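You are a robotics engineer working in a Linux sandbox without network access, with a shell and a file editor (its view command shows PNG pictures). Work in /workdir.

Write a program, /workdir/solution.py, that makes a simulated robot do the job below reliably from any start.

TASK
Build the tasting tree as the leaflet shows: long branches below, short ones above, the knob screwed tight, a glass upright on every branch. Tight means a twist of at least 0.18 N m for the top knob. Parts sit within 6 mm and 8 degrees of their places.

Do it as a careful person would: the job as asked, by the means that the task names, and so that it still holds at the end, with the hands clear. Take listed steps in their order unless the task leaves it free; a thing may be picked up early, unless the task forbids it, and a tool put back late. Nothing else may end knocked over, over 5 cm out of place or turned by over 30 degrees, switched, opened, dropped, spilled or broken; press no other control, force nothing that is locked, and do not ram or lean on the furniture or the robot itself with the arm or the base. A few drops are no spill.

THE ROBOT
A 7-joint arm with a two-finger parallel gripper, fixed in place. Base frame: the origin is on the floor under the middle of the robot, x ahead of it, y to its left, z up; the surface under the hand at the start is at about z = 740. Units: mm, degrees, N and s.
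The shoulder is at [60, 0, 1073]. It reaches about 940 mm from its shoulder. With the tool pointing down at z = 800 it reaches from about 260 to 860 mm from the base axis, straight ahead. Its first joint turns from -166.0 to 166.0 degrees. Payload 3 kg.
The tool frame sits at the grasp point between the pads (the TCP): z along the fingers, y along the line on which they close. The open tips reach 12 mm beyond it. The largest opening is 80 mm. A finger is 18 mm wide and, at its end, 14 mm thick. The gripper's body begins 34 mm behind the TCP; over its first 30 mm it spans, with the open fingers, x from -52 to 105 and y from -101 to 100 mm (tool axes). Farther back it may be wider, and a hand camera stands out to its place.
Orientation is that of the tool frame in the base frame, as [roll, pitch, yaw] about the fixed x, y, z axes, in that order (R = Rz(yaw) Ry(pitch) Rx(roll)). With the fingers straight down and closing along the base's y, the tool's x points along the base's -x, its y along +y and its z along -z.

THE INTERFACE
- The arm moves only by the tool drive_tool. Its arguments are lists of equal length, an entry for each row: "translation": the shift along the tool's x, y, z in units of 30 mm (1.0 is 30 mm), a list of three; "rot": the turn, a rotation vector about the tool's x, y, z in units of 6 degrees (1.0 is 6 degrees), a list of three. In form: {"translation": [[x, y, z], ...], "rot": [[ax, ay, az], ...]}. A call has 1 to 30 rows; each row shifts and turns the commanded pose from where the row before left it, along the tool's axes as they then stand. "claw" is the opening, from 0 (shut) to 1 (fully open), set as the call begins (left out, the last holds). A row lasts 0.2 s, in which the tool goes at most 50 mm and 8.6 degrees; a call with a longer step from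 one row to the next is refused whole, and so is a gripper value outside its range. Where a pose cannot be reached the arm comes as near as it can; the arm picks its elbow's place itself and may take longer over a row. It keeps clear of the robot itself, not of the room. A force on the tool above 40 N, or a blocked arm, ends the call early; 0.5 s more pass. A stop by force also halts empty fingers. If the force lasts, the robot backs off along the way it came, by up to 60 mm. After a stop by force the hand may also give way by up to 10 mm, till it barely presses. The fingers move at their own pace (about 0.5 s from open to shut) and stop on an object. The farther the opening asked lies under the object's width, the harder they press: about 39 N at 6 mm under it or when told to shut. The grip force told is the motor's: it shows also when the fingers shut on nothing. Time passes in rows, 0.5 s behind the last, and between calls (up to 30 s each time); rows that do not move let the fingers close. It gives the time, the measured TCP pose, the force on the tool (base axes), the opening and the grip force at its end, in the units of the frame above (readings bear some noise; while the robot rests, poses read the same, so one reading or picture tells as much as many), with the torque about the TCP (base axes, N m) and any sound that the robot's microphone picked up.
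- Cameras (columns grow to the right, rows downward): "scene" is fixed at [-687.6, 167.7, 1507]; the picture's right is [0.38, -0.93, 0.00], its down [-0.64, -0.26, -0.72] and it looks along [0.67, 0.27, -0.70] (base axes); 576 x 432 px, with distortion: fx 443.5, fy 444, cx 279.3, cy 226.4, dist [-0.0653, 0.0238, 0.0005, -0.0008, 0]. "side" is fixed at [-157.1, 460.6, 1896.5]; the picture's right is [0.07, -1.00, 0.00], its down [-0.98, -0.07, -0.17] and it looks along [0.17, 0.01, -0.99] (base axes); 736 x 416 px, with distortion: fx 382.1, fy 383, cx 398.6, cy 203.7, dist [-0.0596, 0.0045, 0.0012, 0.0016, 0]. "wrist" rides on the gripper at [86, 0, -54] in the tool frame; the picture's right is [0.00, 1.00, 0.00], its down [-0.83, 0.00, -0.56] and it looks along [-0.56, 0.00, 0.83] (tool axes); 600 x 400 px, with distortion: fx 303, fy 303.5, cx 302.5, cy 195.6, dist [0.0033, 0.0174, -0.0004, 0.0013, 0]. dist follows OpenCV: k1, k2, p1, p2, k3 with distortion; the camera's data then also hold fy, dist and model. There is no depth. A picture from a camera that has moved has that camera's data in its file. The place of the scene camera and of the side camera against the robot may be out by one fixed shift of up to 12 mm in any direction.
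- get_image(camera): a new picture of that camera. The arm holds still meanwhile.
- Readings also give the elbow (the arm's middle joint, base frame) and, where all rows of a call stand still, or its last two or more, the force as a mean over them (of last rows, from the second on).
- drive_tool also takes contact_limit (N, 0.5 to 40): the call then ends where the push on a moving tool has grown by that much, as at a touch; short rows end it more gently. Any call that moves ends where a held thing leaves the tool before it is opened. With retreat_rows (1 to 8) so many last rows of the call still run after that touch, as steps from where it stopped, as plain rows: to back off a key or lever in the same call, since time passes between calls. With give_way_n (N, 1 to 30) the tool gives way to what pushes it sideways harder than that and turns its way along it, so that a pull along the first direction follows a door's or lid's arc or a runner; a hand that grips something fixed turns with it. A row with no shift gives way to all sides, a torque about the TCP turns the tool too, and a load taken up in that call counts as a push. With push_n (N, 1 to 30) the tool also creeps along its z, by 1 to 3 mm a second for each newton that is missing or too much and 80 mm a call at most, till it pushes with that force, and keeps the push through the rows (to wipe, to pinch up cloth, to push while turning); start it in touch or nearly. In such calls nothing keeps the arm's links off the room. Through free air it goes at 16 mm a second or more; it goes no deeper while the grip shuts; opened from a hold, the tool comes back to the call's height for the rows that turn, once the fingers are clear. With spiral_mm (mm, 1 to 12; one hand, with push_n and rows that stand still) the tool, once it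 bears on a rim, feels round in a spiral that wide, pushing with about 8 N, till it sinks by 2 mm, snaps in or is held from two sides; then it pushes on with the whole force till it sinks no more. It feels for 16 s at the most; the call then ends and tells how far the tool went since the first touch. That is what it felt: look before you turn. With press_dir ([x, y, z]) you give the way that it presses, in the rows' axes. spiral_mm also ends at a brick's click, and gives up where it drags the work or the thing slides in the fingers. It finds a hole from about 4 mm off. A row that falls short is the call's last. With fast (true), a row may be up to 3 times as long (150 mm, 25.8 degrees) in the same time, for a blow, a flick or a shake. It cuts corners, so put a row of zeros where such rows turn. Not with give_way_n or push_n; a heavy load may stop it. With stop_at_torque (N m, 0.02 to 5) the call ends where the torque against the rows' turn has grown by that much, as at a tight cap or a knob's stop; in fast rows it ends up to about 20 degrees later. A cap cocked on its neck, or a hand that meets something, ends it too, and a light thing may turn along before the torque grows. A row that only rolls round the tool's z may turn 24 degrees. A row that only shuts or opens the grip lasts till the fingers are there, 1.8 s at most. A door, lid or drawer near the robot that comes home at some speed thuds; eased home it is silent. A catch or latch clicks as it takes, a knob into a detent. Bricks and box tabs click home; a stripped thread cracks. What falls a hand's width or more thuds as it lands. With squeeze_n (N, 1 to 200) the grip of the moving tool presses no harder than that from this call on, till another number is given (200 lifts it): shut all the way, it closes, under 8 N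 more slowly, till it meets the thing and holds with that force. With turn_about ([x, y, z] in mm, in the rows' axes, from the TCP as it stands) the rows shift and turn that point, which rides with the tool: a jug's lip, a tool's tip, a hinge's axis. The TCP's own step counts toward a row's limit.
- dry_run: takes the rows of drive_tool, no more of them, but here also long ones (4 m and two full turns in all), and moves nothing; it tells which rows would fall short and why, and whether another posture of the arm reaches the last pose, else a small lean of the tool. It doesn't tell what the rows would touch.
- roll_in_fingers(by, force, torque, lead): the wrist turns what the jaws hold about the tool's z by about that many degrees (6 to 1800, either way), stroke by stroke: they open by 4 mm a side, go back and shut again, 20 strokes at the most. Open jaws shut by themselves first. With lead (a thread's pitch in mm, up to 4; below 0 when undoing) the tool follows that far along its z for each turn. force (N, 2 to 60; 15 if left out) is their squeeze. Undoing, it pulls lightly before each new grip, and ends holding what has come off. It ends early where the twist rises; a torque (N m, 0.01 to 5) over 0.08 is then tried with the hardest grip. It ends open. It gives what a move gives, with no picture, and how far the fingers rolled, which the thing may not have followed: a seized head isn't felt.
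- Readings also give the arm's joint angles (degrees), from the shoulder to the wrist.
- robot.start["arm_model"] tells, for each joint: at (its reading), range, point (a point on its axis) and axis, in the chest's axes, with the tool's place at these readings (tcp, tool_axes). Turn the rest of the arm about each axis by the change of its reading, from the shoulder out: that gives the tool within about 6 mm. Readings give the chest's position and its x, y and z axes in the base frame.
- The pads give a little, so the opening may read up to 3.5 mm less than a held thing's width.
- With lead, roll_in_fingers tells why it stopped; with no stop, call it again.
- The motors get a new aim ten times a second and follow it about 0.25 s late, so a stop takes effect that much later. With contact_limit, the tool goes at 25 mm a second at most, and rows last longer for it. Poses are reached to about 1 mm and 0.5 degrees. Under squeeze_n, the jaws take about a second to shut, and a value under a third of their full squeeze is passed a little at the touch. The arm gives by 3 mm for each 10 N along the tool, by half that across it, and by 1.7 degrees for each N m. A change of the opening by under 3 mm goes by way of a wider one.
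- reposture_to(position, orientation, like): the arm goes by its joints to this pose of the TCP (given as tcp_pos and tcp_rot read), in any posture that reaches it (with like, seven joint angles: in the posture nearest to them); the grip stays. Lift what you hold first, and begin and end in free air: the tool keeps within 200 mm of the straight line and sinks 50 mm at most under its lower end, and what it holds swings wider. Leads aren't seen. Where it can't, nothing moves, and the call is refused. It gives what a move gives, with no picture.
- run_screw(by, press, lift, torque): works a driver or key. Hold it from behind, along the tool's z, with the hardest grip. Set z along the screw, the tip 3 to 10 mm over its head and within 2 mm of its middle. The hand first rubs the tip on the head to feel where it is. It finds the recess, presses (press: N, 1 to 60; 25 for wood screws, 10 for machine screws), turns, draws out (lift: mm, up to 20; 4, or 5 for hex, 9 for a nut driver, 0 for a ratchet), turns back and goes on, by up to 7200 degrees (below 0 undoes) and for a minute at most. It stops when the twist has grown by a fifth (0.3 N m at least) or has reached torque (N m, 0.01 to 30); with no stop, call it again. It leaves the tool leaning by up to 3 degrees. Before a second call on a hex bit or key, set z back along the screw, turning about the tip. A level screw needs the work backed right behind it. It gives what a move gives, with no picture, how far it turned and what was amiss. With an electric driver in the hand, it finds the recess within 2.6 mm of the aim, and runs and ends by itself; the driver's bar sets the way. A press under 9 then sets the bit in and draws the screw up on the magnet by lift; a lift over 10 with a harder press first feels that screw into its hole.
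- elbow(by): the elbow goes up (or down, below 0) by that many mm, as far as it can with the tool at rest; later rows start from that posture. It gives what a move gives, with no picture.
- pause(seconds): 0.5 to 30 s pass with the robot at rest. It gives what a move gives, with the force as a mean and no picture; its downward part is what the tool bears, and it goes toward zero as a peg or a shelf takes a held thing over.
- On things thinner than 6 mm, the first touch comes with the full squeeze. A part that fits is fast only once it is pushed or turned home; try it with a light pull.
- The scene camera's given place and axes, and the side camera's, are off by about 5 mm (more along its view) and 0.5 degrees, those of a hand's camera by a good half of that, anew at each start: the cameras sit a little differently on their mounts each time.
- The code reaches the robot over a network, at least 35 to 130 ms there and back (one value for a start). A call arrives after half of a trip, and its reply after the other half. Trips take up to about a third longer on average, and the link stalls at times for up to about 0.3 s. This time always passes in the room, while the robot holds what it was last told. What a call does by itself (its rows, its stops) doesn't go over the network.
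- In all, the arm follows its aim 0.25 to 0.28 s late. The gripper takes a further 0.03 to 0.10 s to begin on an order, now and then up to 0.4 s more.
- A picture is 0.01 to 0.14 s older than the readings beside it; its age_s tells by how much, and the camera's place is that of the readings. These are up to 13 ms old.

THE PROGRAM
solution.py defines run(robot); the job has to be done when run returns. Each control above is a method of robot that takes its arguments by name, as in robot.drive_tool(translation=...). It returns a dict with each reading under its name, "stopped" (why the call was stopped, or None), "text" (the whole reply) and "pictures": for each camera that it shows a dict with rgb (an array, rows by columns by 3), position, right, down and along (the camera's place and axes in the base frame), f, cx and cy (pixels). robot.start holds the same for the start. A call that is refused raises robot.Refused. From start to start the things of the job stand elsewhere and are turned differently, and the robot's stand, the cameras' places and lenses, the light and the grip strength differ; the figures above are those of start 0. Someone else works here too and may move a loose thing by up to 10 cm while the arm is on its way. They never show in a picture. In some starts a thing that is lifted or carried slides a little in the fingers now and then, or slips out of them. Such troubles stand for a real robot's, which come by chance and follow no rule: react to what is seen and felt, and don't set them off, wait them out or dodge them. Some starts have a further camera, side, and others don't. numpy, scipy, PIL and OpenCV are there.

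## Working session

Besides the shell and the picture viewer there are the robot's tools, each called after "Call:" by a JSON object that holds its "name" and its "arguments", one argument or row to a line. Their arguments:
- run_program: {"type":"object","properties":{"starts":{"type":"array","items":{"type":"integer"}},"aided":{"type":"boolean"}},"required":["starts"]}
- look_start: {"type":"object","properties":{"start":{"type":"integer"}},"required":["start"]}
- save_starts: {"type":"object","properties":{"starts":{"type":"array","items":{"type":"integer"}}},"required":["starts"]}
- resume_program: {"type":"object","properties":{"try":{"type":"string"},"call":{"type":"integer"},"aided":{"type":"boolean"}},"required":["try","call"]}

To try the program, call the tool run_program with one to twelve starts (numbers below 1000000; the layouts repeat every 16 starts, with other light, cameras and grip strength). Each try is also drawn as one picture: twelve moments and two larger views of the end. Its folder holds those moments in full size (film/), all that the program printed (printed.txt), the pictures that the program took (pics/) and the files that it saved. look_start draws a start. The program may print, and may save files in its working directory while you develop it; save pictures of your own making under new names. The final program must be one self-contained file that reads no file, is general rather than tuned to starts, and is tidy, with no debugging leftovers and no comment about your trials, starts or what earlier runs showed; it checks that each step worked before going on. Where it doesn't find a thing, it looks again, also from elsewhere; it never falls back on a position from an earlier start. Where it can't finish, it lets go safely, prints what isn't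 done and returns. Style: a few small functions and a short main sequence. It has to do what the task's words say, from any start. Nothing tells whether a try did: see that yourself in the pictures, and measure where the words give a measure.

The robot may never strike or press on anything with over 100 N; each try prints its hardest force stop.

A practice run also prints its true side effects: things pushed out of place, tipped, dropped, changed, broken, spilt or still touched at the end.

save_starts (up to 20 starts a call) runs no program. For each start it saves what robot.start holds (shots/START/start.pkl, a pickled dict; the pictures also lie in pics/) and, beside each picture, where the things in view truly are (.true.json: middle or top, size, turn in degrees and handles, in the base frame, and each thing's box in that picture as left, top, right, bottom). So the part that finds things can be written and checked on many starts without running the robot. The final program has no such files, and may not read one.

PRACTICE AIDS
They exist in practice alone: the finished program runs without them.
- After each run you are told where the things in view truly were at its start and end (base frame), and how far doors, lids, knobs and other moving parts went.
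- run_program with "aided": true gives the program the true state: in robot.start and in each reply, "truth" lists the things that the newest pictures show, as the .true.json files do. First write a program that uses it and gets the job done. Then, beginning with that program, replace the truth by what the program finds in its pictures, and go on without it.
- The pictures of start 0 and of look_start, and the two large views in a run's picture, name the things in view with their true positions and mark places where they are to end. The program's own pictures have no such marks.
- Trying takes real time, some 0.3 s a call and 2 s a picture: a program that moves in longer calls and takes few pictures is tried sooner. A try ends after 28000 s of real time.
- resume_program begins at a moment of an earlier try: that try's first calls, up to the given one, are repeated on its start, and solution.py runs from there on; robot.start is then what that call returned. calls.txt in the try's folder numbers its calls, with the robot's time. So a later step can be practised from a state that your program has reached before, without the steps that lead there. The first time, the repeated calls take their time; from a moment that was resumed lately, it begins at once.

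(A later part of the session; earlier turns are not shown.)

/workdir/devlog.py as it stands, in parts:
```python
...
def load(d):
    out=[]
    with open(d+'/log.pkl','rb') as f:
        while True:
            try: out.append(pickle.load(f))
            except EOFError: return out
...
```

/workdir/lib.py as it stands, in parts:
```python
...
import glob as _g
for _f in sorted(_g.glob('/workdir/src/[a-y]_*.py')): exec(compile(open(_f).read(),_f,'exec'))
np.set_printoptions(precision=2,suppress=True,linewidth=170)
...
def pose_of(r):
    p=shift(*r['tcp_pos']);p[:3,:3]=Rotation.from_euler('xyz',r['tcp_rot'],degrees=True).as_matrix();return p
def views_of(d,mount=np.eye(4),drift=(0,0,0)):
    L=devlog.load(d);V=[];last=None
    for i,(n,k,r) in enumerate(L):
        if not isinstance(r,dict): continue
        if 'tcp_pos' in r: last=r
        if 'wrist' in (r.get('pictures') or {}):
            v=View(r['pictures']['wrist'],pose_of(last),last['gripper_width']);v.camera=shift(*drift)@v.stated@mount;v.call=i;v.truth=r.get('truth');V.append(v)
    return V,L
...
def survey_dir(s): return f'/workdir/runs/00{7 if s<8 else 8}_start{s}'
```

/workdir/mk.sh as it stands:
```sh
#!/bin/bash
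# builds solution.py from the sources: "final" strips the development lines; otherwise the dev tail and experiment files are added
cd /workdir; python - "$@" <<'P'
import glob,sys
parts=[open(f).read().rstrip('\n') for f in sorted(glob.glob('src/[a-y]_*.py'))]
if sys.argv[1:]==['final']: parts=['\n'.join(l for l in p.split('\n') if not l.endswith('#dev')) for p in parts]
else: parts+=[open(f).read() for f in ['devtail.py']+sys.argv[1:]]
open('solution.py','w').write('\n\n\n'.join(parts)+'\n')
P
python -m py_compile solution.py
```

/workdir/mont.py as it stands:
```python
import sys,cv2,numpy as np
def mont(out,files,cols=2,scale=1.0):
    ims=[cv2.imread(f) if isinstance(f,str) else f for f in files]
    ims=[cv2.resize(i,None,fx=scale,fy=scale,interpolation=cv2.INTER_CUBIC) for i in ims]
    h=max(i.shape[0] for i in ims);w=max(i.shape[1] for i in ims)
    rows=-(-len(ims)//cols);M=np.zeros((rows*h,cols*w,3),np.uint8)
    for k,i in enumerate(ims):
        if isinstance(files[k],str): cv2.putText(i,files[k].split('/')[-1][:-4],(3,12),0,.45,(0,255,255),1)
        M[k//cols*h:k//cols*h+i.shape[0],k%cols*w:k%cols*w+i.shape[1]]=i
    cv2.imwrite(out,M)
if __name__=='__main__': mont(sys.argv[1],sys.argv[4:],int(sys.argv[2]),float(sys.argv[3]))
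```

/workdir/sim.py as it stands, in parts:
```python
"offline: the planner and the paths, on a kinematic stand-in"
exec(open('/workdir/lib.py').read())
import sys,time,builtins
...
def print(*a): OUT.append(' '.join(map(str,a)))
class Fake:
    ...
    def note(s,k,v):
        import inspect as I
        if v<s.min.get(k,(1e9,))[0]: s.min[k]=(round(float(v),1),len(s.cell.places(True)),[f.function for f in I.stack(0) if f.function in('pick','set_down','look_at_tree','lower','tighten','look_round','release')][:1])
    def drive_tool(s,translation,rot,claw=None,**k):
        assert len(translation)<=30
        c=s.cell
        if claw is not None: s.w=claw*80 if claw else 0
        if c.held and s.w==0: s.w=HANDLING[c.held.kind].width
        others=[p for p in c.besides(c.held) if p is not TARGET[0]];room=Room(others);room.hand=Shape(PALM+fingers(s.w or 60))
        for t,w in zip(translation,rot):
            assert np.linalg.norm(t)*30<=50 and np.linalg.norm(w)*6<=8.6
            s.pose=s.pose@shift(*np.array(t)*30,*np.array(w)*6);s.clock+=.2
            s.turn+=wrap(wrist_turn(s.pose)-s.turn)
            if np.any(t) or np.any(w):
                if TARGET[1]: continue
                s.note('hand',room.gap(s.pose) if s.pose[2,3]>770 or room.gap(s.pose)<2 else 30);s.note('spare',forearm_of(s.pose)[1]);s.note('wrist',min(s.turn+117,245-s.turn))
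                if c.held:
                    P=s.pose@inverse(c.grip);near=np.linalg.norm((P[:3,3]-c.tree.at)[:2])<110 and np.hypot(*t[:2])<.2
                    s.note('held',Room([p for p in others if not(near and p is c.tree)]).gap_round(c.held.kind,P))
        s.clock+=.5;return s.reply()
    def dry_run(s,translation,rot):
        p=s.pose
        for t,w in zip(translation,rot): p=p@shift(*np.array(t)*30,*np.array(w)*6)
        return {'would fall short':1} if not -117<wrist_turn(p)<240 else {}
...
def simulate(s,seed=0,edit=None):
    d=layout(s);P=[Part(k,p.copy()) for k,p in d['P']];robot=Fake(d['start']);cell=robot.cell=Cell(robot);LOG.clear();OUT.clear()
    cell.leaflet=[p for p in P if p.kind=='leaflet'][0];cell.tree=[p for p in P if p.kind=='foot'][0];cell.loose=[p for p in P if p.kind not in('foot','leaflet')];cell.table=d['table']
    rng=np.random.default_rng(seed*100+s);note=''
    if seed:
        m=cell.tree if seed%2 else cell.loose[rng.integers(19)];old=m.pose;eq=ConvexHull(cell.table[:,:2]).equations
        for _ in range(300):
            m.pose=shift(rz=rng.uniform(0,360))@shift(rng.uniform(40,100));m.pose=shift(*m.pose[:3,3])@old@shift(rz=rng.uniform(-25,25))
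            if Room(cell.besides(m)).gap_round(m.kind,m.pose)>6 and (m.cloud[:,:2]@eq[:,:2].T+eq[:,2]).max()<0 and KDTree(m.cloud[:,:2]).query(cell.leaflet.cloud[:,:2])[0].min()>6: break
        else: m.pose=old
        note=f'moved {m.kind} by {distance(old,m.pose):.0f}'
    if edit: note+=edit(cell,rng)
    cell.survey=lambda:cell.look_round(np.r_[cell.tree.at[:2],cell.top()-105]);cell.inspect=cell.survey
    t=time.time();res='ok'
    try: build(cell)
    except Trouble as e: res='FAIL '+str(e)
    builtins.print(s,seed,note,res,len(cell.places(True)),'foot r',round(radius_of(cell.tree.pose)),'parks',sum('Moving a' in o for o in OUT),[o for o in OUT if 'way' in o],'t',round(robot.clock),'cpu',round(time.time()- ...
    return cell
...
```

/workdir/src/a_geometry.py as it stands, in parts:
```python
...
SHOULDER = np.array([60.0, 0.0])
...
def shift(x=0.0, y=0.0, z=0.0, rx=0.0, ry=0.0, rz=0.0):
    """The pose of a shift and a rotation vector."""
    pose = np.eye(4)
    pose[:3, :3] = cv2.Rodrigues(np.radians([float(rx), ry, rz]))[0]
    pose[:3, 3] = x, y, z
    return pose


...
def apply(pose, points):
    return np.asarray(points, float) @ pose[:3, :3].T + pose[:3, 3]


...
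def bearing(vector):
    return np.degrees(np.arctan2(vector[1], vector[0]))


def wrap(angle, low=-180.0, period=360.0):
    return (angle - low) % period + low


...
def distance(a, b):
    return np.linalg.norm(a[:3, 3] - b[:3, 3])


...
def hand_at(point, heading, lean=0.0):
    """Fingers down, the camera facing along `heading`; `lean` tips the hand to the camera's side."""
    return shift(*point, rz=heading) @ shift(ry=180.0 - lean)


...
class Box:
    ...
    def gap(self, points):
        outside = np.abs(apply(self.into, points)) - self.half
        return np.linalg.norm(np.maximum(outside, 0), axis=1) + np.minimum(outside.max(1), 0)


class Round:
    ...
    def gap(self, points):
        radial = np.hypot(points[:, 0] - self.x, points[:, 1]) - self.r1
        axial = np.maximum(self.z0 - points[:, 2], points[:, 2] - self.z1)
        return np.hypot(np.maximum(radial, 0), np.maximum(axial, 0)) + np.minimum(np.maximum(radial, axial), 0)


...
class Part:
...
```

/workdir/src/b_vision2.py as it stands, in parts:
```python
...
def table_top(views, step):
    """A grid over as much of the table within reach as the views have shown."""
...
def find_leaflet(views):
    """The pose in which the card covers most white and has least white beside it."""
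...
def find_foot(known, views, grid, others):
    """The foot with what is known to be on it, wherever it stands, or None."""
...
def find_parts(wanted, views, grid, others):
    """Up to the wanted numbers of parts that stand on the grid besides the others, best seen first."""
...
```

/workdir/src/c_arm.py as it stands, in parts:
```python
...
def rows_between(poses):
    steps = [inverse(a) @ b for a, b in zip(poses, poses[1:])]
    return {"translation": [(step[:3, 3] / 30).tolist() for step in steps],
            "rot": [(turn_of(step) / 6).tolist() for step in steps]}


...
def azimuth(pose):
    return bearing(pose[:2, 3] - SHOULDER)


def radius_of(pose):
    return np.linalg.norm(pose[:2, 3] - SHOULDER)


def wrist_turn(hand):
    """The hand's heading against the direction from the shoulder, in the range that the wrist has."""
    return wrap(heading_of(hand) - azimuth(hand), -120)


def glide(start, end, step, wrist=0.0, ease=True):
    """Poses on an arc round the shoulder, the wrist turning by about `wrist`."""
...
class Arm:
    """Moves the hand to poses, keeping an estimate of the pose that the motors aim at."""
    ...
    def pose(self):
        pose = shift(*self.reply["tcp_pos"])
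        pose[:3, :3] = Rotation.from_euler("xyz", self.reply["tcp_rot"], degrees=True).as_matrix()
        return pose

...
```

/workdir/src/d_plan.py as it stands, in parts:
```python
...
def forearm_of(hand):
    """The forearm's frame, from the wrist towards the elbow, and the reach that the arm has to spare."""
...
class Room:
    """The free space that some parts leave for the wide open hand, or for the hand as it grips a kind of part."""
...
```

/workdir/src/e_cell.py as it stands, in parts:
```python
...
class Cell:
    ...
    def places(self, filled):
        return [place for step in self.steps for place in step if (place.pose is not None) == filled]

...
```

```bash
cd /workdir; cat > t.py <<'E'
from lib import *
import time,sys
W=collections.Counter({'long branch':4,'short branch':4,'glass':8,'sleeve':1,'hub':1,'knob':1})
for s in range(16):
    V,L=views_of(survey_dir(s),pickle.load(open(f'v/mount{s}.pkl','rb')));V=[v for v in V[1:] if v.hand[2,3]>1150];n=len(V)
    old=[Part(k,p) for k,p,sc in pickle.load(open(f'v/parts{s}.pkl','rb')) if sc>.45]
    t=time.time();lf=find_leaflet(V);grid=table_top(V,3.);t1=time.time();f=find_foot(Part('foot',np.eye(4)),V,grid,[lf]);t2=time.time();P=find_parts(W,V,grid,[lf,f]);t3=time.time()
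    of=[p for p in old if p.kind=='foot'][0];k=[p for p in P if p.kind=='knob']
    print(s,n,'t %.1f %.1f %.1f'%(t1-t,t2-t1,t3-t2),'foot %.2f'%f.score,round(distance(f.pose,of.pose),1),round(wrap(bearing(f.pose[:3,0])-bearing(of.pose[:3,0]),-45,90),1),len(P),'min %.2f'%min(p.score for p in P),'knob',[round(p.score,2) for p in k],'worst',round(max(min(distance(p.pose,o.pose) for o in old if o.kind==p.kind) for p in P),1),flush=True)
E
OMP_NUM_THREADS=1 python t.py; cat v/sim_a.txt
```

```text
0 4 t 0.5 1.7 7.7 foot 0.72 0.0 0.0 19 min 0.60 knob [np.float64(0.77)] worst 3.0
1 4 t 0.6 1.4 9.2 foot 0.73 0.0 -0.0 19 min 0.63 knob [np.float64(0.81)] worst 0.9
2 4 t 0.6 3.0 8.0 foot 0.71 0.0 -0.0 19 min 0.60 knob [np.float64(0.83)] worst 2.2
3 4 t 0.5 2.5 7.7 foot 0.72 0.0 -0.0 19 min 0.58 knob [np.float64(0.8)] worst 1.3
4 4 t 0.6 2.1 7.2 foot 0.73 0.0 -0.0 19 min 0.61 knob [np.float64(0.78)] worst 1.8
5 4 t 0.4 2.5 6.4 foot 0.74 0.0 -0.0 19 min 0.60 knob [np.float64(0.82)] worst 1.3
6 4 t 0.5 2.4 6.6 foot 0.75 0.0 0.0 19 min 0.60 knob [np.float64(0.84)] worst 1.0
7 4 t 0.6 2.4 7.7 foot 0.74 0.0 -0.0 19 min 0.57 knob [np.float64(0.83)] worst 1.2
8 4 t 0.6 2.8 7.3 foot 0.73 0.0 0.0 19 min 0.57 knob [np.float64(0.79)] worst 2.8
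9 4 t 0.6 2.8 7.0 foot 0.71 0.0 0.0 19 min 0.60 knob [np.float64(0.81)] worst 2.0
10 4 t 0.4 2.2 6.6 foot 0.75 0.0 -0.0 19 min 0.58 knob [np.float64(0.76)] worst 0.8
11 4 t 0.5 1.3 6.8 foot 0.68 0.0 -0.0 19 min 0.58 knob [np.float64(0.78)] worst 1.8
12 4 t 0.6 1.9 7.1 foot 0.71 0.0 0.0 19 min 0.58 knob [np.float64(0.79)] worst 3.2
13 4 t 0.4 2.0 7.3 foot 0.72 0.0 -0.0 19 min 0.64 knob [np.float64(0.86)] worst 1.9
14 4 t 0.4 1.6 7.2 foot 0.74 0.0 0.0 19 min 0.58 knob [np.float64(0.83)] worst 2.2
15 4 t 0.5 2.8 8.3 foot 0.73 0.0 0.0 19 min 0.59 knob [np.float64(0.81)] worst 2.3
8 1 moved foot by 47 ok 19 foot r 580 parks 3 [] t 729 cpu 87 {'hand': (-2.0, 0, ['pick']), 'spare': (1.5, 0, ['pick']), 'wrist': (7.5, 10, ['lower']), 'held': (7.6, 0, ['lower'])} s s24 l10 l10 l10 l10 s h12 k s10 s10 s10 g s g20 g20 g24 g20 g g g g 
9 1 moved foot by 90 ok 19 foot r 550 parks 3 [] t 717 cpu 79 {'hand': (-1.7, 0, ['pick']), 'spare': (14.9, 0, ['pick']), 'wrist': (17.7, 10, ['lower']), 'held': (13.3, 0, ['pick'])} s48 h12 l10 l10 l10 l10 s h k12 s10 s10 s10 s12 s10 g20 g20 g24 g24 g g g g20 
```

```bash
cd /workdir; python - <<'E'
s=open('sim.py').read()
s=s.replace("s.note('spare'","(room.gap(s.pose)<1) and OUT.append(f'way hit {len(c.places(True))} z{s.pose[2,3]:.0f} w{s.w} {c.held and c.held.kind} {[p.kind for p in others if (lambda r:(setattr(r,\"hand\",room.hand),r.gap(s.pose))[1])(Room([p]))<1][:2]}');s.note('spare'")
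s=s.replace("[o for o in OUT if 'way' in o]","[o for o in OUT if 'way' in o][:3]")
open('sim.py','w').write(s)
E
cp sim.py simrun.py; mkdir -p simsrc; cp src/*.py simsrc/; sed 's#/workdir/src/#/workdir/simsrc/#' lib.py > simlib.py; sed -i 's#/workdir/lib.py#/workdir/simlib.py#' simrun.py
pkill -f sim.py; sleep 1; pkill -f sim.py
nohup sh -c 'export OMP_NUM_THREADS=1; nice python simrun.py "[8,9,10,13]" "[1]"; nice python simrun.py "range(16)" "[0,3,2,5]"' > v/sim_a.txt 2>&1 &
./mk.sh
```

```text
(no output)
```

Call:
{"name": "run_program", "arguments": {
  "starts": [20]
}}

```text
start 20: the program ran to its end; ended at 1109 s after 382 calls; force stops 0; side effects: none; picture: runs/025_start20/film.png
truly, at the start (base frame, mm): tree foot middle [191.0, 512.0, 827.0], turned -179.0 degrees; trunk sleeve middle [55.0, 425.0, 775.0], turned -85.0 degrees; upper hub middle [331.0, 389.0, 752.0], turned 179.0 degrees; long branch middle [-260.0, 418.0, 755.0], turned 13.0 degrees; tasting glass middle [383.0, 564.0, 774.0], turned 139.0 degrees; long branch middle [-274.0, 512.0, 755.0], turned 172.0 degrees; tasting glass middle [514.0, 552.0, 774.0], turned -35.0 degrees; long branch middle [-355.0, 664.0, 755.0], turned 112.0 degrees; tasting glass middle [554.0, 738.0, 774.0], turned -82.0 degrees; long branch middle [-253.0, 668.0, 755.0], turned -74.0 degrees; tasting glass middle [-13.0, 735.0, 774.0], turned 10.0 degrees; short branch middle [-71.0, 411.0, 755.0], turned 171.0 degrees; tasting glass middle [462.0, 686.0, 774.0], turned -101.0 degrees; short branch middle [-20.0, 562.0, 755.0], turned -94.0 degrees; tasting glass middle [410.0, 463.0, 774.0], turned 158.0 degrees; short branch middle [-120.0, 507.0, 755.0], turned 156.0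 degrees
truly, at the end (base frame, mm): tree foot middle [191.0, 512.0, 827.0], turned -179.0 degrees; trunk sleeve middle [192.0, 512.0, 844.0], turned -100.0 degrees; upper hub middle [191.0, 511.0, 891.0], turned -133.0 degrees; long branch middle [190.0, 585.0, 805.0], turned 91.0 degrees; tasting glass middle [383.0, 564.0, 774.0], turned 139.0 degrees; long branch middle [193.0, 438.0, 805.0], turned -89.0 degrees; tasting glass middle [514.0, 552.0, 774.0], turned -35.0 degrees; long branch middle [118.0, 510.0, 805.0], turned -179.0 degrees; tasting glass middle [554.0, 738.0, 774.0], turned -82.0 degrees; long branch middle [265.0, 514.0, 805.0], turned 1.0 degrees; tasting glass middle [-13.0, 735.0, 774.0], turned 10.0 degrees; short branch middle [151.0, 469.0, 899.0], turned -133.0 degrees; tasting glass middle [462.0, 686.0, 774.0], turned -101.0 degrees; short branch middle [234.0, 471.0, 899.0], turned -43.0 degrees; tasting glass middle [410.0, 463.0, 774.0], turned 158.0 degrees; short branch middle [232.0, 554.0, 899.0], turned 47.0 degrees
   0.    0.    0.21] 0.66/1135
Setback: the place of the short branch is out of reach.
set down t 809.2 F [ 1.2 -1.4 -0.1] w 7.2 [ 0.14  0.1   4.48  0.06 -0.    0.32] row 4: the force on the tool changed by 
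  refit foot #66 [ 0.01 -0.62  0.    0.    0.   -0.06] 0.71/5736
  refit foot #67 [0.04 0.51 0.   0.   0.   0.03] 0.72/6163
  refit short branch #68 [-0.49  0.04 -0.27 -0.07 -1.02 -4.66] 0.04/778
['g', 'g', 'g', 's', 'g', 'g', 'g', 'g', 'g']
CK p10 call 288 t 850.8 real 1082
  refit short branch #69 [-0.72 -0.43  0.    0.    0.   -3.75] 0.77/231
shut t 871.1 F [0.2  0.14 0.07] w 7.5 [-1.96 -0.35  0.98 -0.08 -0.1   0.14]  
  inhand short branch #70 [-0.01 -0.05  1.01 -0.14  0.56 -0.12] 0.67/145
  refit foot #71 [-0.05 -0.07  0.    0.    0.    0.13] 0.66/1177
Setback: the place of the short branch is out of reach.
set down t 906.3 F [0.2 0.3 0.3] w 7.5 [-1.66  0.25  0.88 -0.03 -0.2  -0.16] row 8: the force on the tool changed by 
  refit foot #72 [ 0.11 -0.61  0.    0.    0.   -0.04] 0.71/5731
  refit foot #73 [0.02 0.71 0.   0.   0.   0.02] 0.72/6139
  refit short branch #74 [ 0.43  0.84 -0.52 -0.1  -1.12 -4.53] 0.04/774
['g', 'g', 'g', 's', 'g', 'g', 'g', 'g', 'g']
CK p10 call 325 t 948.7 real 1213
  refit short branch #75 [-0.75 -0.71  0.    0.    0.   -0.43] 0.77/233
shut t 967.9 F [ 0.03 -0.02  0.12] w 7.5 [-0.23  0.94  0.18  0.11  0.    0.06]  
  inhand short branch #76 [ 0.09 -0.01  1.23 -0.2   0.65  0.26] 0.65/153
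  refit foot #77 [ 0.05 -0.    0.    0.    0.    0.27] 0.65/1151
Setback: the place of the short branch is out of reach.
set down t 1003.2 F [ 0.6  0.4 -0.7] w 7.5 [ 0.57  0.14 -0.02 -0.02 -0.   -0.14] row 8: the force on the tool changed by 
  refit foot #78 [ 0.09 -0.72  0.    0.    0.   -0.01] 0.71/5771
  refit foot #79 [-0.26  0.6   0.    0.    0.    0.  ] 0.71/6126
  refit short branch #80 [ 0.07  1.19 -0.48 -0.08 -0.89 -4.68] 0.04/772
['g', 'g', 'g', 's', 'g', 'g', 'g', 'g', 'g']
CK p10 call 362 t 1045.6 real 1322
  refit short branch #81 [-0.76 -0.14  0.    0.    0.   -3.86] 0.76/231
shut t 1065.6 F [0.16 0.01 0.01] w 7.8 [ 0.62 -0.8  -0.02 -0.03 -0.   -0.15]  
  inhand short branch #82 [-0.21 -0.01  1.   -0.03  0.67  0.06] 0.65/156
  refit foot #83 [0.17 0.11 0.   0.   0.   0.2 ] 0.65/1130
Setback: the place of the short branch is out of reach.
set down t 1100.8 F [ 0.6 -0.5  1.2] w 7.8 [ 0.02 -0.1  -0.32  0.03  0.1   0.15] row 8: the force on the tool changed by 
Not done: 1 x short branch not in place; 8 x glass not in place.
```

```bash
cd /workdir; cut -c1-150 runs/025_start20/printed.txt | head -150; cat v/sim_a.txt | cut -c1-420; cat > reach.py <<'E'
from lib import *
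import sys
for d in sys.argv[1:]:
  L=devlog.load(d);prev=None
  for i,(n,k,r) in enumerate(L):
    if not isinstance(r,dict) or 'tcp_pos' not in r: continue
    if prev is not None and n=='drive_tool':
        p=pose_of(prev);P=[]
        for t,w in zip(k['translation'],k['rot']): p=p@shift(*np.array(t)*30,*np.array(w)*6);P.append(p)
        if 'reach' in r['text'] or (distance(p,pose_of(r))>8 and not r['stopped']):
            print(d,i,'rows',len(P),'off',round(distance(p,pose_of(r))),'spare',min(round(forearm_of(q)[1]) for q in P),'turn',[round(wrist_turn(q)) for q in (pose_of(prev),P[-1],pose_of(r))],'\n  J',prev['joint angles'],r['joint angles'],'\n  ',[l for l in r['text'].split('\n') if 'reach' in l])
    prev=r
E
python reach.py runs/025_start20 | cut -c1-330
```

```text
  calibrate foot #0 [1.09 1.62 0.72 0.   0.   0.85] 0.71/1585
  refit long branch #1 [ 0.53 -0.54  0.49  0.01 -0.11 -0.46] -0.01/866
  refit long branch #2 [ 3.61 -3.32 -0.17 -0.01  0.4   3.99] -0.00/871
  refit long branch #3 [ 0.51  0.52  0.53  0.04 -0.35  4.02] -0.02/867
  refit long branch #4 [ 3.83  2.32  0.98 -0.    0.67  3.78] -0.03/954
['k', 'l', 's', 's', 's', 'h', 'l', 'l', 'g', 's', 'g', 'l', 's', 'g', 'g', 'g', 'g', 'g', 'g']
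CK p0 call 18 t 35.3 real 45
  refit long branch #5 [ 0.07 -0.82  0.    0.    0.   -0.04] 0.74/220
shut t 64.8 F [-0.15 -0.01 -0.04] w 8.0 [ 0.29 -0.86  0.28 -0.2   0.1   0.  ]  
Setback: a move was stopped: stopped in row 3: the held thing left the tool; the commanded pose is now the measured one.
  refit foot #6 [0.04 0.36 0.   0.   0.   0.6 ] 0.71/1577
  refit long branch #7 [ 0.24 -0.28  0.57  0.03  0.03  0.21] -0.01/869
  refit long branch #8 [ 2.86 -3.15  0.49 -0.   -0.09  3.44] -0.01/865
  refit long branch #9 [-1.76 -0.03  0.33  0.02 -0.09  4.15] -0.01/862
  refit long branch #10 [ 4.01  2.89  0.89 -0.03  0.98  4.16] -0.03/952
['k', 'l', 's', 's', 'h', 's', 'l', 'g', 'l', 's', 'l', 'g', 'g', 's', 'g', 'g', 'g', 'g', 'g']
CK p0 call 47 t 108.8 real 119
  refit long branch #11 [ 0.35 -1.22  0.    0.    0.   -0.14] 0.76/226
shut t 138.1 F [ 0.1  -0.04  0.36] w 7.8 [-0.55 -0.    0.38 -0.08 -0.2   0.09]  
  inhand long branch #12 [-0.28 -0.02  0.94  0.02  0.81  0.12] 0.71/178
  refit foot #13 [0.09 0.2  0.   0.   0.   0.14] 0.76/409
  inhand long branch #14 [-0.06  0.89 -0.13 -0.15 -0.22 -0.57] 0.70/179
  tree under the hand 0.72/54
pushed t 161.4 F [ 0.3 -0.5 -1.3] w 7.8 [-0.15 -0.18 20.14  0.15  0.6  -0.11] row 4: the force on the tool changed by 
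pushed t 162.8 F [-0.2  0.5 -1.5] w 7.8 [ 0.05 -0.38 19.74  0.15  0.2  -0.11] row 4: the force on the tool changed by 
spiral t 168.2 F [0.19 0.85 0.88] w 7.8 [-0.05  0.42  0.04  0.33 -0.49  0.39] row 5: it sank and bears again, or is h {'the tool went since the first 
  refit long branch #15 [-0.79 -0.17  0.54 -0.05  1.63 -0.3 ] 0.73/220
CK p1 call 68 t 172.8 real 194
  refit long branch #16 [-6.16  0.26  0.    0.    0.   -0.82] 0.82/260
shut t 187.0 F [-0.07 -0.07  0.1 ] w 7.9 [-0.13  0.18  1.28  0.1   0.1  -0.01]  
  inhand long branch #17 [-0.27 -0.22  0.1   0.25  0.22  0.49] 0.67/184
  refit foot #18 [ 0.05  0.03  0.    0.    0.   -0.25] 0.72/557
  inhand long branch #19 [ 0.77  0.24  0.09 -0.04 -0.04 -0.17] 0.66/183
  tree under the hand 0.62/229
pushed t 206.4 F [ 0.4  0.1 -0.7] w 7.9 [ 0.24  0.54 17.25 -0.13  0.12  0.36] row 7: the force on the tool changed by 
pushed t 210.1 F [-0.3  1.1 -0.5] w 7.9 [-0.36  0.54 -0.55 -0.01  0.52 -0.13] row 16: the force on the tool changed b 
  refit long branch #20 [-0.33 -0.02  1.    0.02  0.91  0.16] 0.70/224
CK p2 call 87 t 214.5 real 246
  refit long branch #21 [-3.44  1.64  0.    0.    0.   -0.48] 0.84/251
shut t 227.8 F [ 0.1  -0.28 -0.16] w 7.6 [-1.29  0.34  0.48 -0.21  0.1  -0.06]  
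  inhand long branch #22 [-0.2   0.03  0.34  0.02  0.19 -0.  ] 0.66/188
  refit foot #23 [ 0.24 -0.22  0.    0.    0.    0.09] 0.74/740
  inhand long branch #24 [ 0.35 -0.27  1.13 -0.18  0.19  0.07] 0.66/185
  tree under the hand 0.64/223
pushed t 251.1 F [0.4 0.8 1.2] w 7.6 [-0.32 -0.21  2.28 -0.09  0.22 -0.16] row 16: the force on the tool changed b 
  refit long branch #25 [-0.26 -0.08  0.7  -0.01  0.77  0.01] 0.72/238
CK p3 call 106 t 255.5 real 301
  refit long branch #26 [ 1.77  0.45  0.    0.    0.   -0.01] 0.83/259
shut t 269.5 F [-0.04  0.1   0.31] w 7.8 [-1.   -0.95  1.48 -0.2   0.   -0.06]  
  inhand long branch #27 [-0.41  0.09 -0.8   0.02 -0.17  0.18] 0.73/172
  refit foot #28 [ 0.44 -0.47  0.    0.    0.    0.27] 0.73/826
  inhand long branch #29 [-0.01  0.05  2.39 -0.13  0.78 -0.33] 0.74/174
  tree under the hand 0.65/392
pushed t 296.8 F [0.2 0.4 0.2] w 7.8 [ 0.89 -0.04  2.02  0.19  0.09 -0.07] row 18: the force on the tool changed b 
  refit long branch #30 [-0.55  0.38  0.64 -0.02  0.58 -0.39] 0.75/236
CK p4 call 125 t 301.2 real 363
  refit sleeve #31 [ 1.66 -0.98  0.    0.    0.   -0.  ] 0.67/105
shut t 325.9 F [-0.01 -0.31  0.08] w 23.1 [-0.24  0.83  0.38  0.1  -0.1   0.2 ]  
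  inhand sleeve #32 [ 0.31  0.02  0.34  0.12 -0.04  0.  ] 0.62/77
  refit foot #33 [-0.42  0.31  0.    0.    0.    0.31] 0.71/1072
  inhand sleeve #34 [-0.38 -0.23  0.18 -0.03  0.13 -0.  ] 0.62/77
  tree under the hand 0.69/1064
pushed t 345.1 F [ 0.4 -0.7 -0.5] w 23.1 [ 0.1   0.8  10.32  0.1   0.28  0.22]  
  refit sleeve #35 [-0.43  0.82 -0.38  0.02  0.38  0.  ] 0.64/81
CK p5 call 144 t 349.6 real 425
  refit hub #36 [1.52 0.53 0.   0.   0.   0.14] 0.81/197
shut t 360.7 F [ 0.14 -0.1   0.34] w 58.9 [ 0.05  1.3  -1.02 -0.1  -0.1   0.01]  
  inhand hub #37 [-0.04 -0.26  0.09  0.07 -0.    0.  ] 0.79/155
  refit foot #38 [-0.11 -0.04  0.    0.    0.   -0.06] 0.69/906
  inhand hub #39 [ 0.42 -0.23  0.   -0.15 -0.03 -0.3 ] 0.78/155
  tree under the hand 0.67/991
pushed t 375.6 F [-0.3  1.8 -0.2] w 58.9 [-0.75 -0.11 22.79 -0.02 -0.03  0.01] row 13: the force on the tool changed b 
pushed t 379.6 F [ 0.8  0.4 -0.1] w 58.9 [-0.85  0.89  0.19 -0.02 -0.03  0.01] row 17: the force on the tool changed b 
  refit hub #40 [-0.18  0.89 -0.46 -0.01  0.03  0.29] 0.72/181
CK p6 call 162 t 384.0 real 468
  refit knob #41 [1.34 0.79 0.   0.   0.   0.  ] 0.70/75
shut t 396.9 F [0.04 0.03 0.13] w 27.1 [ 0.19 -0.3  -0.62  0.1   0.1  -0.1 ]  
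  inhand knob #42 [ 0.98 -0.82 -0.23 -0.07 -1.48  0.  ] 0.57/63
  refit foot #43 [-0.04  0.03  0.    0.    0.   -0.11] 0.70/883
  inhand knob #44 [-0.22  0.51  1.54 -0.07 -2.29 -0.01] 0.53/58
  tree under the hand 0.68/979
pushed t 411.9 F [1.1 0.4 0.2] w 27.1 [-0.21  1.21 11.28  0.15 -0.37  0.03] row 5: the force on the tool changed by 
pushed t 413.3 F [1.  0.7 0.4] w 26.9 [-0.21  0.51  7.08 -0.04  0.03 -0.07] row 4: the force on the tool changed by 
  refit knob #45 [-0.7   0.81  1.24 -0.   -0.27 -0.  ] 0.57/75
CK p7 call 180 t 417.8 real 514
  refit knob #46 [-1.19  1.16  1.51  0.02  0.01 -0.  ] 0.61/78
roll t 428.7 F [-1.19 -0.93  3.24] w 27.1 [  -0.35    0.38  193.08 -109.52  142.77   -0.12]  
roll t 489.3 F [-0.07  0.12 -0.05] w 41.9 [ -1.05   0.38 191.18  24.43 178.15  -0.2 ]  {'fingers rolled': 990.0, 'strokes': 7}
roll t 548.9 F [ 0.    0.03 -0.01] w 41.9 [  -0.95    0.28  188.88  -25.35 -177.91   -0.07]  {'fingers rolled': 900.0, 'strokes': 6}
roll t 590.4 F [-0.12 -0.09  0.  ] w 41.8 [ -0.45   0.18 188.58 162.9  -76.34  -0.42] t the wrist rose to the torque asked fo {'fingers rolled': 234.0
rolled t 632.5 F [-0.18 -0.31  0.12] w 42.2 [  -0.25    0.58  190.08 -131.02 -123.21    0.22] t the wrist rose to the torque asked fo {'fingers rolled
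  refit knob #47 [-0.18 -0.37  0.01 -0.04  0.04  0.  ] 0.59/62
CK p7 call 192 t 635.3 real 779
  refit short branch #48 [-1.92 -0.73  0.    0.    0.    0.21] 0.75/202
shut t 650.4 F [-0.17  0.14  0.17] w 7.8 [-0.96 -1.04  1.88 -0.3   0.2  -0.11]  
  inhand short branch #49 [ 0.1   0.04  0.9  -0.02  0.87  0.47] 0.72/148
  refit foot #50 [-0.14  0.07  0.    0.    0.    0.09] 0.73/994
  inhand short branch #51 [ 0.    0.03 -0.24  0.03 -0.45 -0.25] 0.63/148
  tree under the hand 0.69/733
pushed t 665.5 F [-0.3 -0.8 -0.4] w 7.8 [ 0.37 -0.08 19.69  0.01  0.58  0.02] row 4: the force on the tool changed by 
pushed t 667.0 F [0.2 0.9 0. ] w 7.8 [-0.13  0.32 17.39  0.11  0.28 -0.08] row 5: the force on the tool changed by 
pushed t 670.3 F [0.2 0.1 0.6] w 7.8 [-0.53  0.62  1.19  0.01  0.78 -0.08] row 14: the force on the tool changed b 
  refit short branch #52 [-0.46  0.28  0.45 -0.09  0.27 -0.41] 0.65/211
CK p8 call 212 t 674.8 real 834
  refit short branch #53 [ 0.08 -0.56  0.    0.    0.   -0.31] 0.79/220
shut t 691.3 F [-0.17 -0.12 -0.15] w 7.7 [-1.01 -0.15 -0.32  0.2   0.1  -0.23]  
  inhand short branch #54 [-0.12  0.1  -0.04  0.15  0.59  0.11] 0.68/146
  refit foot #55 [ 0.64  0.06  0.    0.    0.   -0.03] 0.70/1099
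  inhand short branch #56 [ 0.24  0.04  0.95  0.07 -0.21  0.17] 0.64/148
  tree under the hand 0.66/833
pushed t 709.5 F [ 0.2 -0.2  0.5] w 7.7 [ 0.31  0.17  1.56 -0.18  0.52  0.07] row 18: the force on the tool changed b 
  refit short branch #57 [-0.16 -0.24  0.46  0.05  0.39  0.42] 0.66/201
CK p9 call 231 t 713.9 real 890
  refit short branch #58 [ 0.45 -0.57  0.    0.    0.   -0.17] 0.78/230
shut t 732.6 F [0.05 0.   0.3 ] w 7.6 [-1.26 -0.09  1.78  0.05 -0.2   0.28]  
  inhand short branch #59 [ 0.11 -0.02 -0.02  0.    0.39 -0.17] 0.66/153
  refit foot #60 [ 0.26 -0.45  0.    0.    0.   -0.04] 0.69/1091
  inhand short branch #61 [-0.23 -0.07  0.34 -0.15  0.01 -0.18] 0.59/151
  tree under the hand 0.72/751
pushed t 749.6 F [-0.1 -0.8  0.1] w 7.6 [ 0.06 -0.37 19.06 -0.18  0.59  0.4 ] row 4: the force on the tool changed by 
pushed t 753.2 F [-0.1 -0.2  0. ] w 7.6 [-1.04 -0.97  0.76 -0.26  0.59 -0.09] row 15: the force on the tool changed b 
  refit short branch #62 [-1.39 -0.16 -0.63 -0.06  0.96  0.35] 0.62/208
CK p10 call 250 t 757.6 real 952
  refit short branch #63 [-1.05 -0.66  0.    0.    0.   -0.57] 0.78/233
shut t 774.4 F [-0.05  0.05  0.07] w 7.2 [-0.16  0.1   0.68 -0.11  0.1  -0.08]  
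  inhand short branch #64 [-0.6   0.01  0.42  0.04  3.24 -0.07] 0.69/149
  refit foot #65 [-0.02 -0.1   0.    0.    0.    0.21] 0.66/1135
Setback: the place of the short branch is out of reach.
set down t 809.2 F [ 1.2 -1.4 -0.1] w 7.2 [ 0.14  0.1   4.48  0.06 -0.    0.32] row 4: the force on the tool changed by 
  refit foot #66 [ 0.01 -0.62  0.    0.    0.   -0.06] 0.71/5736
  refit foot #67 [0.04 0.51 0.   0.   0.   0.03] 0.72/6163
  refit short branch #68 [-0.49  0.04 -0.27 -0.07 -1.02 -4.66] 0.04/778
['g', 'g', 'g', 's', 'g', 'g', 'g', 'g', 'g']
CK p10 call 288 t 850.8 real 1082
  refit short branch #69 [-0.72 -0.43  0.    0.    0.   -3.75] 0.77/231
shut t 871.1 F [0.2  0.14 0.07] w 7.5 [-1.96 -0.35  0.98 -0.08 -0.1   0.14]  
  inhand short branch #70 [-0.01 -0.05  1.01 -0.14  0.56 -0.12] 0.67/145
  refit foot #71 [-0.05 -0.07  0.    0.    0.    0.13] 0.66/1177
Setback: the place of the short branch is out of reach.
set down t 906.3 F [0.2 0.3 0.3] w 7.5 [-1.66  0.25  0.88 -0.03 -0.2  -0.16] row 8: the force on the tool changed by 
  refit foot #72 [ 0.11 -0.61  0.    0.    0.   -0.04] 0.71/5731
  refit foot #73 [0.02 0.71 0.   0.   0.   0.02] 0.72/6139
  refit short branch #74 [ 0.43  0.84 -0.52 -0.1  -1.12 -4.53] 0.04/774
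['g', 'g', 'g', 's', 'g', 'g', 'g', 'g', 'g']
CK p10 call 325 t 948.7 real 1213
  refit short branch #75 [-0.75 -0.71  0.    0.    0.   -0.43] 0.77/233
shut t 967.9 F [ 0.03 -0.02  0.12] w 7.5 [-0.23  0.94  0.18  0.11  0.    0.06]  
  inhand short branch #76 [ 0.09 -0.01  1.23 -0.2   0.65  0.26] 0.65/153
  refit foot #77 [ 0.05 -0.    0.    0.    0.    0.27] 0.65/1151
Setback: the place of the short branch is out of reach.
8 1 moved foot by 47 ok 19 foot r 580 parks 3 ["way hit 0 z766 w0 None ['foot']", "way hit 0 z766 w0 None ['foot']", "way hit 0 z766 w0 None ['foot']"] t 729 cpu 98 {'hand': (-2.0, 0, ['pick']), 'spare': (1.5, 0, ['pick']), 'wrist': (7.5, 10, ['lower']), 'held': (7.6, 0, ['lower'])} s s24 l10 l10 l10 l10 s h12 k s10 s10 s10 g s g20 g20 g24 g20 g g g g 
9 1 moved foot by 90 ok 19 foot r 550 parks 3 ["way hit 0 z766 w0 None ['foot']", "way hit 0 z766 w0 None ['foot']", "way hit 0 z766 w0 None ['foot']"] t 717 cpu 92 {'hand': (-1.7, 0, ['pick']), 'spare': (14.9, 0, ['pick']), 'wrist': (17.7, 10, ['lower']), 'held': (13.3, 0, ['pick'])} s48 h12 l10 l10 l10 l10 s h k12 s10 s10 s10 s12 s10 g20 g20 g24 g24 g g g g20 
10 1 moved foot by 71 FAIL found no long branch that can be brought to the tree 3 foot r 620 parks 9 ["way hit 3 z769 w8 long branch ['sleeve']", "way hit 3 z756 w8 long branch ['leaflet', 'foot']", "way hit 3 z756 w28.0 long branch ['leaflet', 'foot']"] t 381 cpu 60 {'hand': (-0.3, 3, ['pick']), 'spare': (21.4, 0, ['pick']), 'wrist': (38.4, 0, ['look_round']), 'held': (7.6, 0, ['set_down'])} h g24 g10 g l l10 g l s 
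13 1 moved foot by 49 FAIL found no short branch that can be brought to the tree 10 foot r 659 parks 4 [] t 460 cpu 53 {'hand': (3.0, 7, ['lower']), 'spare': (19.2, 0, ['pick']), 'wrist': (8.8, 2, ['pick']), 'held': (19.2, 0, ['pick'])} s12 g g l10 l10 l10 g l10 s h10 k12 s10 s10 s10 
0 0  ok 19 foot r 573 parks 1 [] t 676 cpu 103 {'hand': (3.0, 8, ['release']), 'spare': (22.1, 15, ['pick']), 'wrist': (7.5, 4, ['pick']), 'held': (17.1, 8, ['look_at_tree'])} k12 l10 l10 l10 l10 s h k s10 s s10 s10 g20 g20 g24 g20 g g g g 
1 0  ok 19 foot r 548 parks 2 [] t 718 cpu 105 {'hand': (3.0, 7, ['lower']), 'spare': (22.5, 16, ['look_at_tree']), 'wrist': (10.1, 4, ['pick']), 'held': (7.2, 6, ['look_at_tree'])} s l10 l10 l10 l10 s h k24 s10 s10 s s48 s10 g20 g20 g24 g24 g g30 g g20 
2 0  ok 19 foot r 592 parks 3 [] t 752 cpu 94 {'hand': (3.0, 7, ['lower']), 'spare': (20.5, 3, ['pick']), 'wrist': (8.8, 0, ['pick']), 'held': (25.0, 18, ['lower'])} h s l10 l10 l10 l36 l10 s h k12 s s10 s10 s10 g20 g20 g24 g10 g g g60 g 
3 0  ok 19 foot r 619 parks 3 [] t 760 cpu 105 {'hand': (3.0, 7, ['lower']), 'spare': (0.3, 14, ['look_at_tree']), 'wrist': (7.4, 3, ['look_at_tree']), 'held': (19.5, 6, ['look_at_tree'])} s g l10 l10 l10 l l10 s10 h k48 s10 s10 s10 s10 g20 g20 g24 g10 g g g g20 
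4 0  ok 19 foot r 528 parks 0 [] t 646 cpu 90 {'hand': (3.0, 7, ['release']), 'spare': (6.7, 18, ['pick']), 'wrist': (0.9, 8, ['pick']), 'held': (25.0, 4, ['lower'])} l10 l10 l10 l s h k s s10 s10 s10 g24 g20 g20 g24 g g10 g g48 
5 0  ok 19 foot r 643 parks 4 [] t 751 cpu 113 {'hand': (2.6, 14, ['release']), 'spare': (3.2, 11, ['look_at_tree']), 'wrist': (3.9, 2, ['pick']), 'held': (14.3, 10, ['set_down'])} s s20 l10 l10 l10 s l30 s h24 k s s s10 s12 s10 g20 g10 g24 g g g g30 g 
6 0  ok 19 foot r 504 parks 2 [] t 707 cpu 97 {'hand': (3.0, 9, ['lower']), 'spare': (18.4, 15, ['look_at_tree']), 'wrist': (-0.6, 3, ['pick']), 'held': (9.4, 6, ['look_at_tree'])} s g l10 l10 l10 l10 s h k24 s10 s10 s10 s g24 g20 g20 g24 g g g g 
7 0  ok 19 foot r 647 parks 2 [] t 691 cpu 96 {'hand': (2.6, 14, ['release']), 'spare': (7.4, 3, ['pick']), 'wrist': (10.3, 3, ['pick']), 'held': (25.0, 18, ['lower'])} s10 g l10 l10 l10 l10 s h k s10 s10 s10 s10 g20 g20 g24 g g30 g g g 
8 0  ok 19 foot r 560 parks 5 [] t 780 cpu 97 {'hand': (1.9, 3, ['pick']), 'spare': (1.5, 1, ['pick']), 'wrist': (14.1, 0, ['pick']), 'held': (12.1, 11, ['look_at_tree'])} s h s g l10 l10 l10 l10 s h k s10 s10 s10 s48 s10 g20 g20 g24 g24 g g g g 
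9 0  ok 19 foot r 595 parks 1 [] t 667 cpu 92 {'hand': (3.0, 7, ['lower']), 'spare': (31.8, 18, ['look_at_tree']), 'wrist': (19.9, 8, ['look_at_tree']), 'held': (24.0, 14, ['look_at_tree'])} l10 l10 l10 l10 s h12 k12 s10 s10 s10 s12 s10 g20 g24 g20 g10 g g g g20 
10 0  ok 19 foot r 631 parks 4 [] t 767 cpu 109 {'hand': (3.0, 7, ['lower']), 'spare': (4.0, 13, ['pick']), 'wrist': (5.8, 8, ['pick']), 'held': (14.9, 3, ['pick'])} k h s l l l10 s l10 s h k s s10 s10 s10 g20 g20 g10 g10 g30 g g10 g 
11 0  ok 19 foot r 529 parks 1 [] t 695 cpu 97 {'hand': (3.0, 7, ['lower']), 'spare': (5.0, 9, ['look_at_tree']), 'wrist': (7.0, 0, ['pick']), 'held': (6.3, 5, ['look_at_tree'])} s l10 l10 l10 l10 s h24 k s10 s10 s10 s10 g20 g20 g24 g24 g g20 g g20 
runs/025_start20 262 rows 7 off 105 spare 225 turn [228, 237, 230] 
  J [155.1, -16.1, -63.0, 136.9, -24.5, 60.7, -208.6] [164.1, -17.0, -73.1, 134.0, -26.5, 61.1, -208.9] 
   ['out of reach, approached as far as the arm can: row 2 (row 2: joint 1, 7 at its end (1 is at the shoulder); short by 4.0 mm and 0.0 degrees)']
runs/025_start20 263 rows 6 off 103 spare 225 turn [230, 237, 230] 
  J [164.1, -17.0, -73.1, 134.0, -26.5, 61.1, -208.9] [163.6, -17.4, -72.9, 134.1, -26.7, 60.9, -209.0] 
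   ['out of reach, approached as far as the arm can: row 1 (row 1: joint 1, 7 at its end (1 is at the shoulder); short by 6.0 mm and 0.0 degrees)']
runs/025_start20 299 rows 7 off 108 spare 216 turn [228, 237, 229] 
  J [156.7, -15.9, -64.3, 136.1, -24.2, 61.2, -208.6] [164.1, -16.4, -72.5, 133.6, -25.8, 61.7, -208.7] 
   ['out of reach, approached as far as the arm can: row 2 (row 2: joint 1, 7 at its end (1 is at the shoulder); short by 8.0 mm and 0.0 degrees)']
runs/025_start20 300 rows 6 off 106 spare 217 turn [229, 237, 230] 
  J [164.1, -16.4, -72.5, 133.6, -25.8, 61.7, -208.7] [163.7, -16.4, -72.3, 133.8, -26.3, 61.4, -208.5] 
   ['out of reach, approached as far as the arm can: row 1 (row 1: joint 1, 7 at its end (1 is at the shoulder); short by 6.0 mm and 0.0 degrees)']
runs/025_start20 336 rows 7 off 107 spare 217 turn [229, 237, 230] 
  J [156.4, -16.3, -64.5, 136.7, -24.4, 60.5, -208.9] [163.6, -17.0, -72.6, 134.1, -26.5, 61.4, -208.8] 
   ['out of reach, approached as far as the arm can: row 2 (row 2: joint 1, 7 at its end (1 is at the shoulder); short by 6.0 mm and 0.0 degrees)']
runs/025_start20 337 rows 6 off 105 spare 217 turn [230, 237, 230] 
  J [163.6, -17.0, -72.6, 134.1, -26.5, 61.4, -208.8] [163.9, -16.6, -73.0, 133.8, -26.2, 61.4, -209.3] 
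   ['out of reach, approached as far as the arm can: row 1 (row 1: joint 1, 7 at its end (1 is at the shoulder); short by 6.0 mm and 0.0 degrees)']
runs/025_start20 373 rows 7 off 107 spare 219 turn [229, 237, 230] 
  J [155.7, -16.2, -63.8, 136.8, -24.5, 60.6, -208.9] [164.1, -16.9, -73.1, 134.2, -26.5, 61.3, -209.0] 
   ['out of reach, approached as far as the arm can: row 2 (row 2: joint 1, 7 at its end (1 is at the shoulder); short by 5.0 mm and 0.0 degrees)']
runs/025_start20 374 rows 6 off 105 spare 219 turn [230, 237, 230] 
  J [164.1, -16.9, -73.1, 134.2, -26.5, 61.3, -209.0] [163.7, -16.8, -72.8, 134.2, -26.9, 61.1, -208.8] 
   ['out of reach, approached as far as the arm can: row 1 (row 1: joint 1, 7 at its end (1 is at the shoulder); short by 6.0 mm and 0.0 degrees)']
```

```bash
cd /workdir; cat > t.py <<'E'
from lib import *
L=devlog.load('runs/025_start20');m=L[0][2]['arm_model']
print(m)
for i,(n,k,r) in enumerate(L):
    if isinstance(r,dict) and 'tcp_pos' in r and i<265:
        p=pose_of(r);t=wrist_turn(p)
        if (t>185 or t<-95) and n=='drive_tool' and len(k['rot'])>5: print(i,round(t),'az',round(azimuth(p)),'r',round(radius_of(p)),'z',round(p[2,3]),r['joint angles'],r.get("joints allow a turn about the tool's z of"))
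    if n=='dry_run' and 'would fall short' in r: print(i,r['text'][:400])
E
python t.py | cut -c1-1500
```

```text
{'at': [84.75, -20.45, 23.87, 143.57, 9.86, 55.65, 101.69], 'range': [[-164.0, 164.0], [-99.0, 99.0], [-164.0, 164.0], [6.0, 174.0], [-164.0, 164.0], [-33.0, 179.0], [-209.0, 119.0]], 'point': [[60.0, 0.0, 0.0], [60.0, 0.0, 0.0], [49.9, -109.9, 296.1], [23.1, -36.5, 322.4], [-64.1, 316.1, 172.9], [-64.1, 316.1, 172.9], [-81.9, 402.3, 65.9]], 'axis': [[0.0, 0.0, 1.0], [-0.9958, 0.0916, 0.0], [-0.032, -0.3479, 0.937], [-0.9454, -0.2938, -0.1414], [-0.1669, 0.8086, -0.5642], [-0.9794, -0.2021, 0.0001], [-0.0001, 0.0001, -1.0]], 'slides': [False, False, False, False, False, False, False], 'tcp': [-81.9, 402.3, -34.1], 'tool_axes': [[-1.0, 0.0004, 0.0001], [0.0004, 1.0, 0.0001], [-0.0001, 0.0001, -1.0]]}
22 228 az 123 r 612 z 824 [90.2, 42.3, 38.3, 104.8, -40.8, 55.0, -201.2] [290.0, -10.0]
24 229 az 123 r 605 z 765 [92.5, 47.5, 33.8, 104.7, -44.5, 49.7, -199.0] [250.0, -10.0]
27 229 az 123 r 606 z 793 [90.9, 44.5, 36.0, 105.9, -43.1, 51.3, -199.8] [270.0, -10.0]
29 229 az 123 r 605 z 956 [83.4, 28.1, 46.4, 106.2, -30.2, 64.6, -208.4] [340.0, -10.0]
51 231 az 123 r 609 z 824 [77.9, 50.7, 53.3, 104.5, -54.6, 62.1, -196.4] [340.0, -10.0]
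53 231 az 122 r 605 z 765 [80.4, 55.8, 48.3, 103.5, -59.4, 58.1, -194.2] [340.0, -20.0]
97 194 az 77 r 589 z 965 [15.8, 52.1, 78.7, 104.5, -51.5, 81.6, -161.7] [300.0, -50.0]
98 194 az 77 r 592 z 843 [21.1, 60.0, 67.5, 105.8, -60.5, 72.0, -158.6] [340.0, -50.0]
103 194 az 77 r 590 z 816 [22.0, 61.7, 65.0, 106.0, -62.3, 69.4, -158.1] [340.0, -50.0]
105 194 az 78 r 600 z 875 [21.0, 57.7, 69.4, 104.4, -57.3, 73.8, -160.1] [300.0, -50.0]
191 192 az 76 r 530 z 990 [0.8, 10.3, 75.9, 127.8, -12.9, 50.3, -183.2] [310.0, -50.0]
213 would fall short: row 6 (row 6: joint 1, 7 at its end (1 is at the shoulder); short by 40.0 mm and 0.0 degrees; another posture of the arm reaches the last pose)
217 -114 az 106 r 424 z 828 [118.3, 9.7, -11.5, 151.4, 6.4, 19.4, 109.3] [10.0, -360.0]
219 -115 az 106 r 424 z 766 [116.9, 21.5, -7.7, 148.7, 16.6, 10.6, 102.2] [30.0, -360.0]
235 226 az 109 r 532 z 824 [62.5, 36.0, 48.3, 122.4, -46.4, 50.1, -192.8] [350.0, -20.0]
237 226 az 108 r 526 z 768 [66.7, 41.7, 41.7, 121.2, -52.0, 45.7, -189.2] [350.0, -20.0]
254 -104 az 107 r 657 z 826 [103.5, 39.0, 5.8, 99.2, -18.5, 46.1, 118.9] [20.0, -350.0]
256 -104 az 106 r 656 z 767 [117.2, 46.0, -10.8, 98.1, -2.7, 39.4, 109.7] [20.0, -350.0]
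260 228 az 88 r 449 z 995 [155.1, -16.1, -63.0, 136.9, -24.5, 60.7, -208.6] [330.0, 0.0]
262 230 az 87 r 466 z 995 [164.1, -17.0, -73.1, 134.0, -26.5, 61.1, -208.9] [340.0, 0.0]
263 230 az 86 r 467 z 996 [163.6, -17.4, -72.9, 134.1, -26.7, 60.9, -209.0] [340.0, 0.0]
```

```bash
cd /workdir; pkill -f simrun.py; sleep 0.5; pkill -f simrun.py; grep -n "^roll" runs/025_start20/printed.txt; cat > t.py <<'E'
from lib import *
L=devlog.load('runs/025_start20')
for i,(n,k,r) in enumerate(L):
    if n=='roll_in_fingers': print(i,r['text'][:700],'\n')
E
python t.py | grep -v "^chest\|^elbow\|^joint\|^gripper" | tail -32
cat > e3.py <<'E'
def run(robot):
    arm=Arm(robot)
    for az in (50,85,110):
        for r,z in ((400,1000),(470,1000),(540,1000),(620,1000),(700,1000),(470,820),(620,820)):
            out=[]
            for turn in (-140,-135,-130,-125,215,220,225,230,235):
                poses,now=[arm.aim],arm.wrist
                for t in (45,turn):
                    goal=hand_at(apply(shift(*SHOULDER,rz=az),[r,0,z]),az+t,10)
                    way=glide(poses[-1],goal,40.,t-now,ease=False);poses+=way[::-1][::6][::-1];now=t
                out.append('.' if 'would fall short' in robot.dry_run(**rows_between(poses)) else str(turn))
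            print(az,r,z,' '.join(out))
E
./mk.sh e3.py
```

```text
87:roll t 428.7 F [-1.19 -0.93  3.24] w 27.1 [  -0.35    0.38  193.08 -109.52  142.77   -0.12]  
88:roll t 489.3 F [-0.07  0.12 -0.05] w 41.9 [ -1.05   0.38 191.18  24.43 178.15  -0.2 ]  {'fingers rolled': 990.0, 'strokes': 7}
89:roll t 548.9 F [ 0.    0.03 -0.01] w 41.9 [  -0.95    0.28  188.88  -25.35 -177.91   -0.07]  {'fingers rolled': 900.0, 'strokes': 6}
90:roll t 590.4 F [-0.12 -0.09  0.  ] w 41.8 [ -0.45   0.18 188.58 162.9  -76.34  -0.42] t the wrist rose to the torque asked fo {'fingers rolled': 234.0, 'strokes': 5}
91:rolled t 632.5 F [-0.18 -0.31  0.12] w 42.2 [  -0.25    0.58  190.08 -131.02 -123.21    0.22] t the wrist rose to the torque asked fo {'fingers rolled': 277.0, 'strokes': 5}
fingers rolled: 990.0
strokes: 7 

188 clock: 548.9
tcp_pos: [190.9, 511.9, 929.6]
tcp_rot: [180.0, -0.3, 165.3]
wrist_force: [0.2, 0.8, -0.2]
mean force: [0.0, 0.03, -0.01]
torque: [0.01, 0.0, 0.01]
fingers rolled: 900.0
strokes: 6 

189 clock: 590.4
tcp_pos: [191.4, 511.8, 929.3]
tcp_rot: [179.8, 0.2, -48.7]
wrist_force: [-0.3, -0.5, 0.1]
mean force: [-0.12, -0.09, 0.0]
torque: [-0.01, 0.0, -0.01]
fingers rolled: 234.0
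strokes: 5
stopped: the twist at the wrist rose to the torque asked for 

190 clock: 632.5
tcp_pos: [191.6, 512.2, 930.8]
tcp_rot: [-179.8, 0.0, 88.0]
wrist_force: [-0.1, 0.3, 0.4]
mean force: [-0.18, -0.31, 0.12]
torque: [-0.02, 0.02, -0.02]
fingers rolled: 277.0
strokes: 5
stopped: the twist at the wrist rose to the torque asked for 
```

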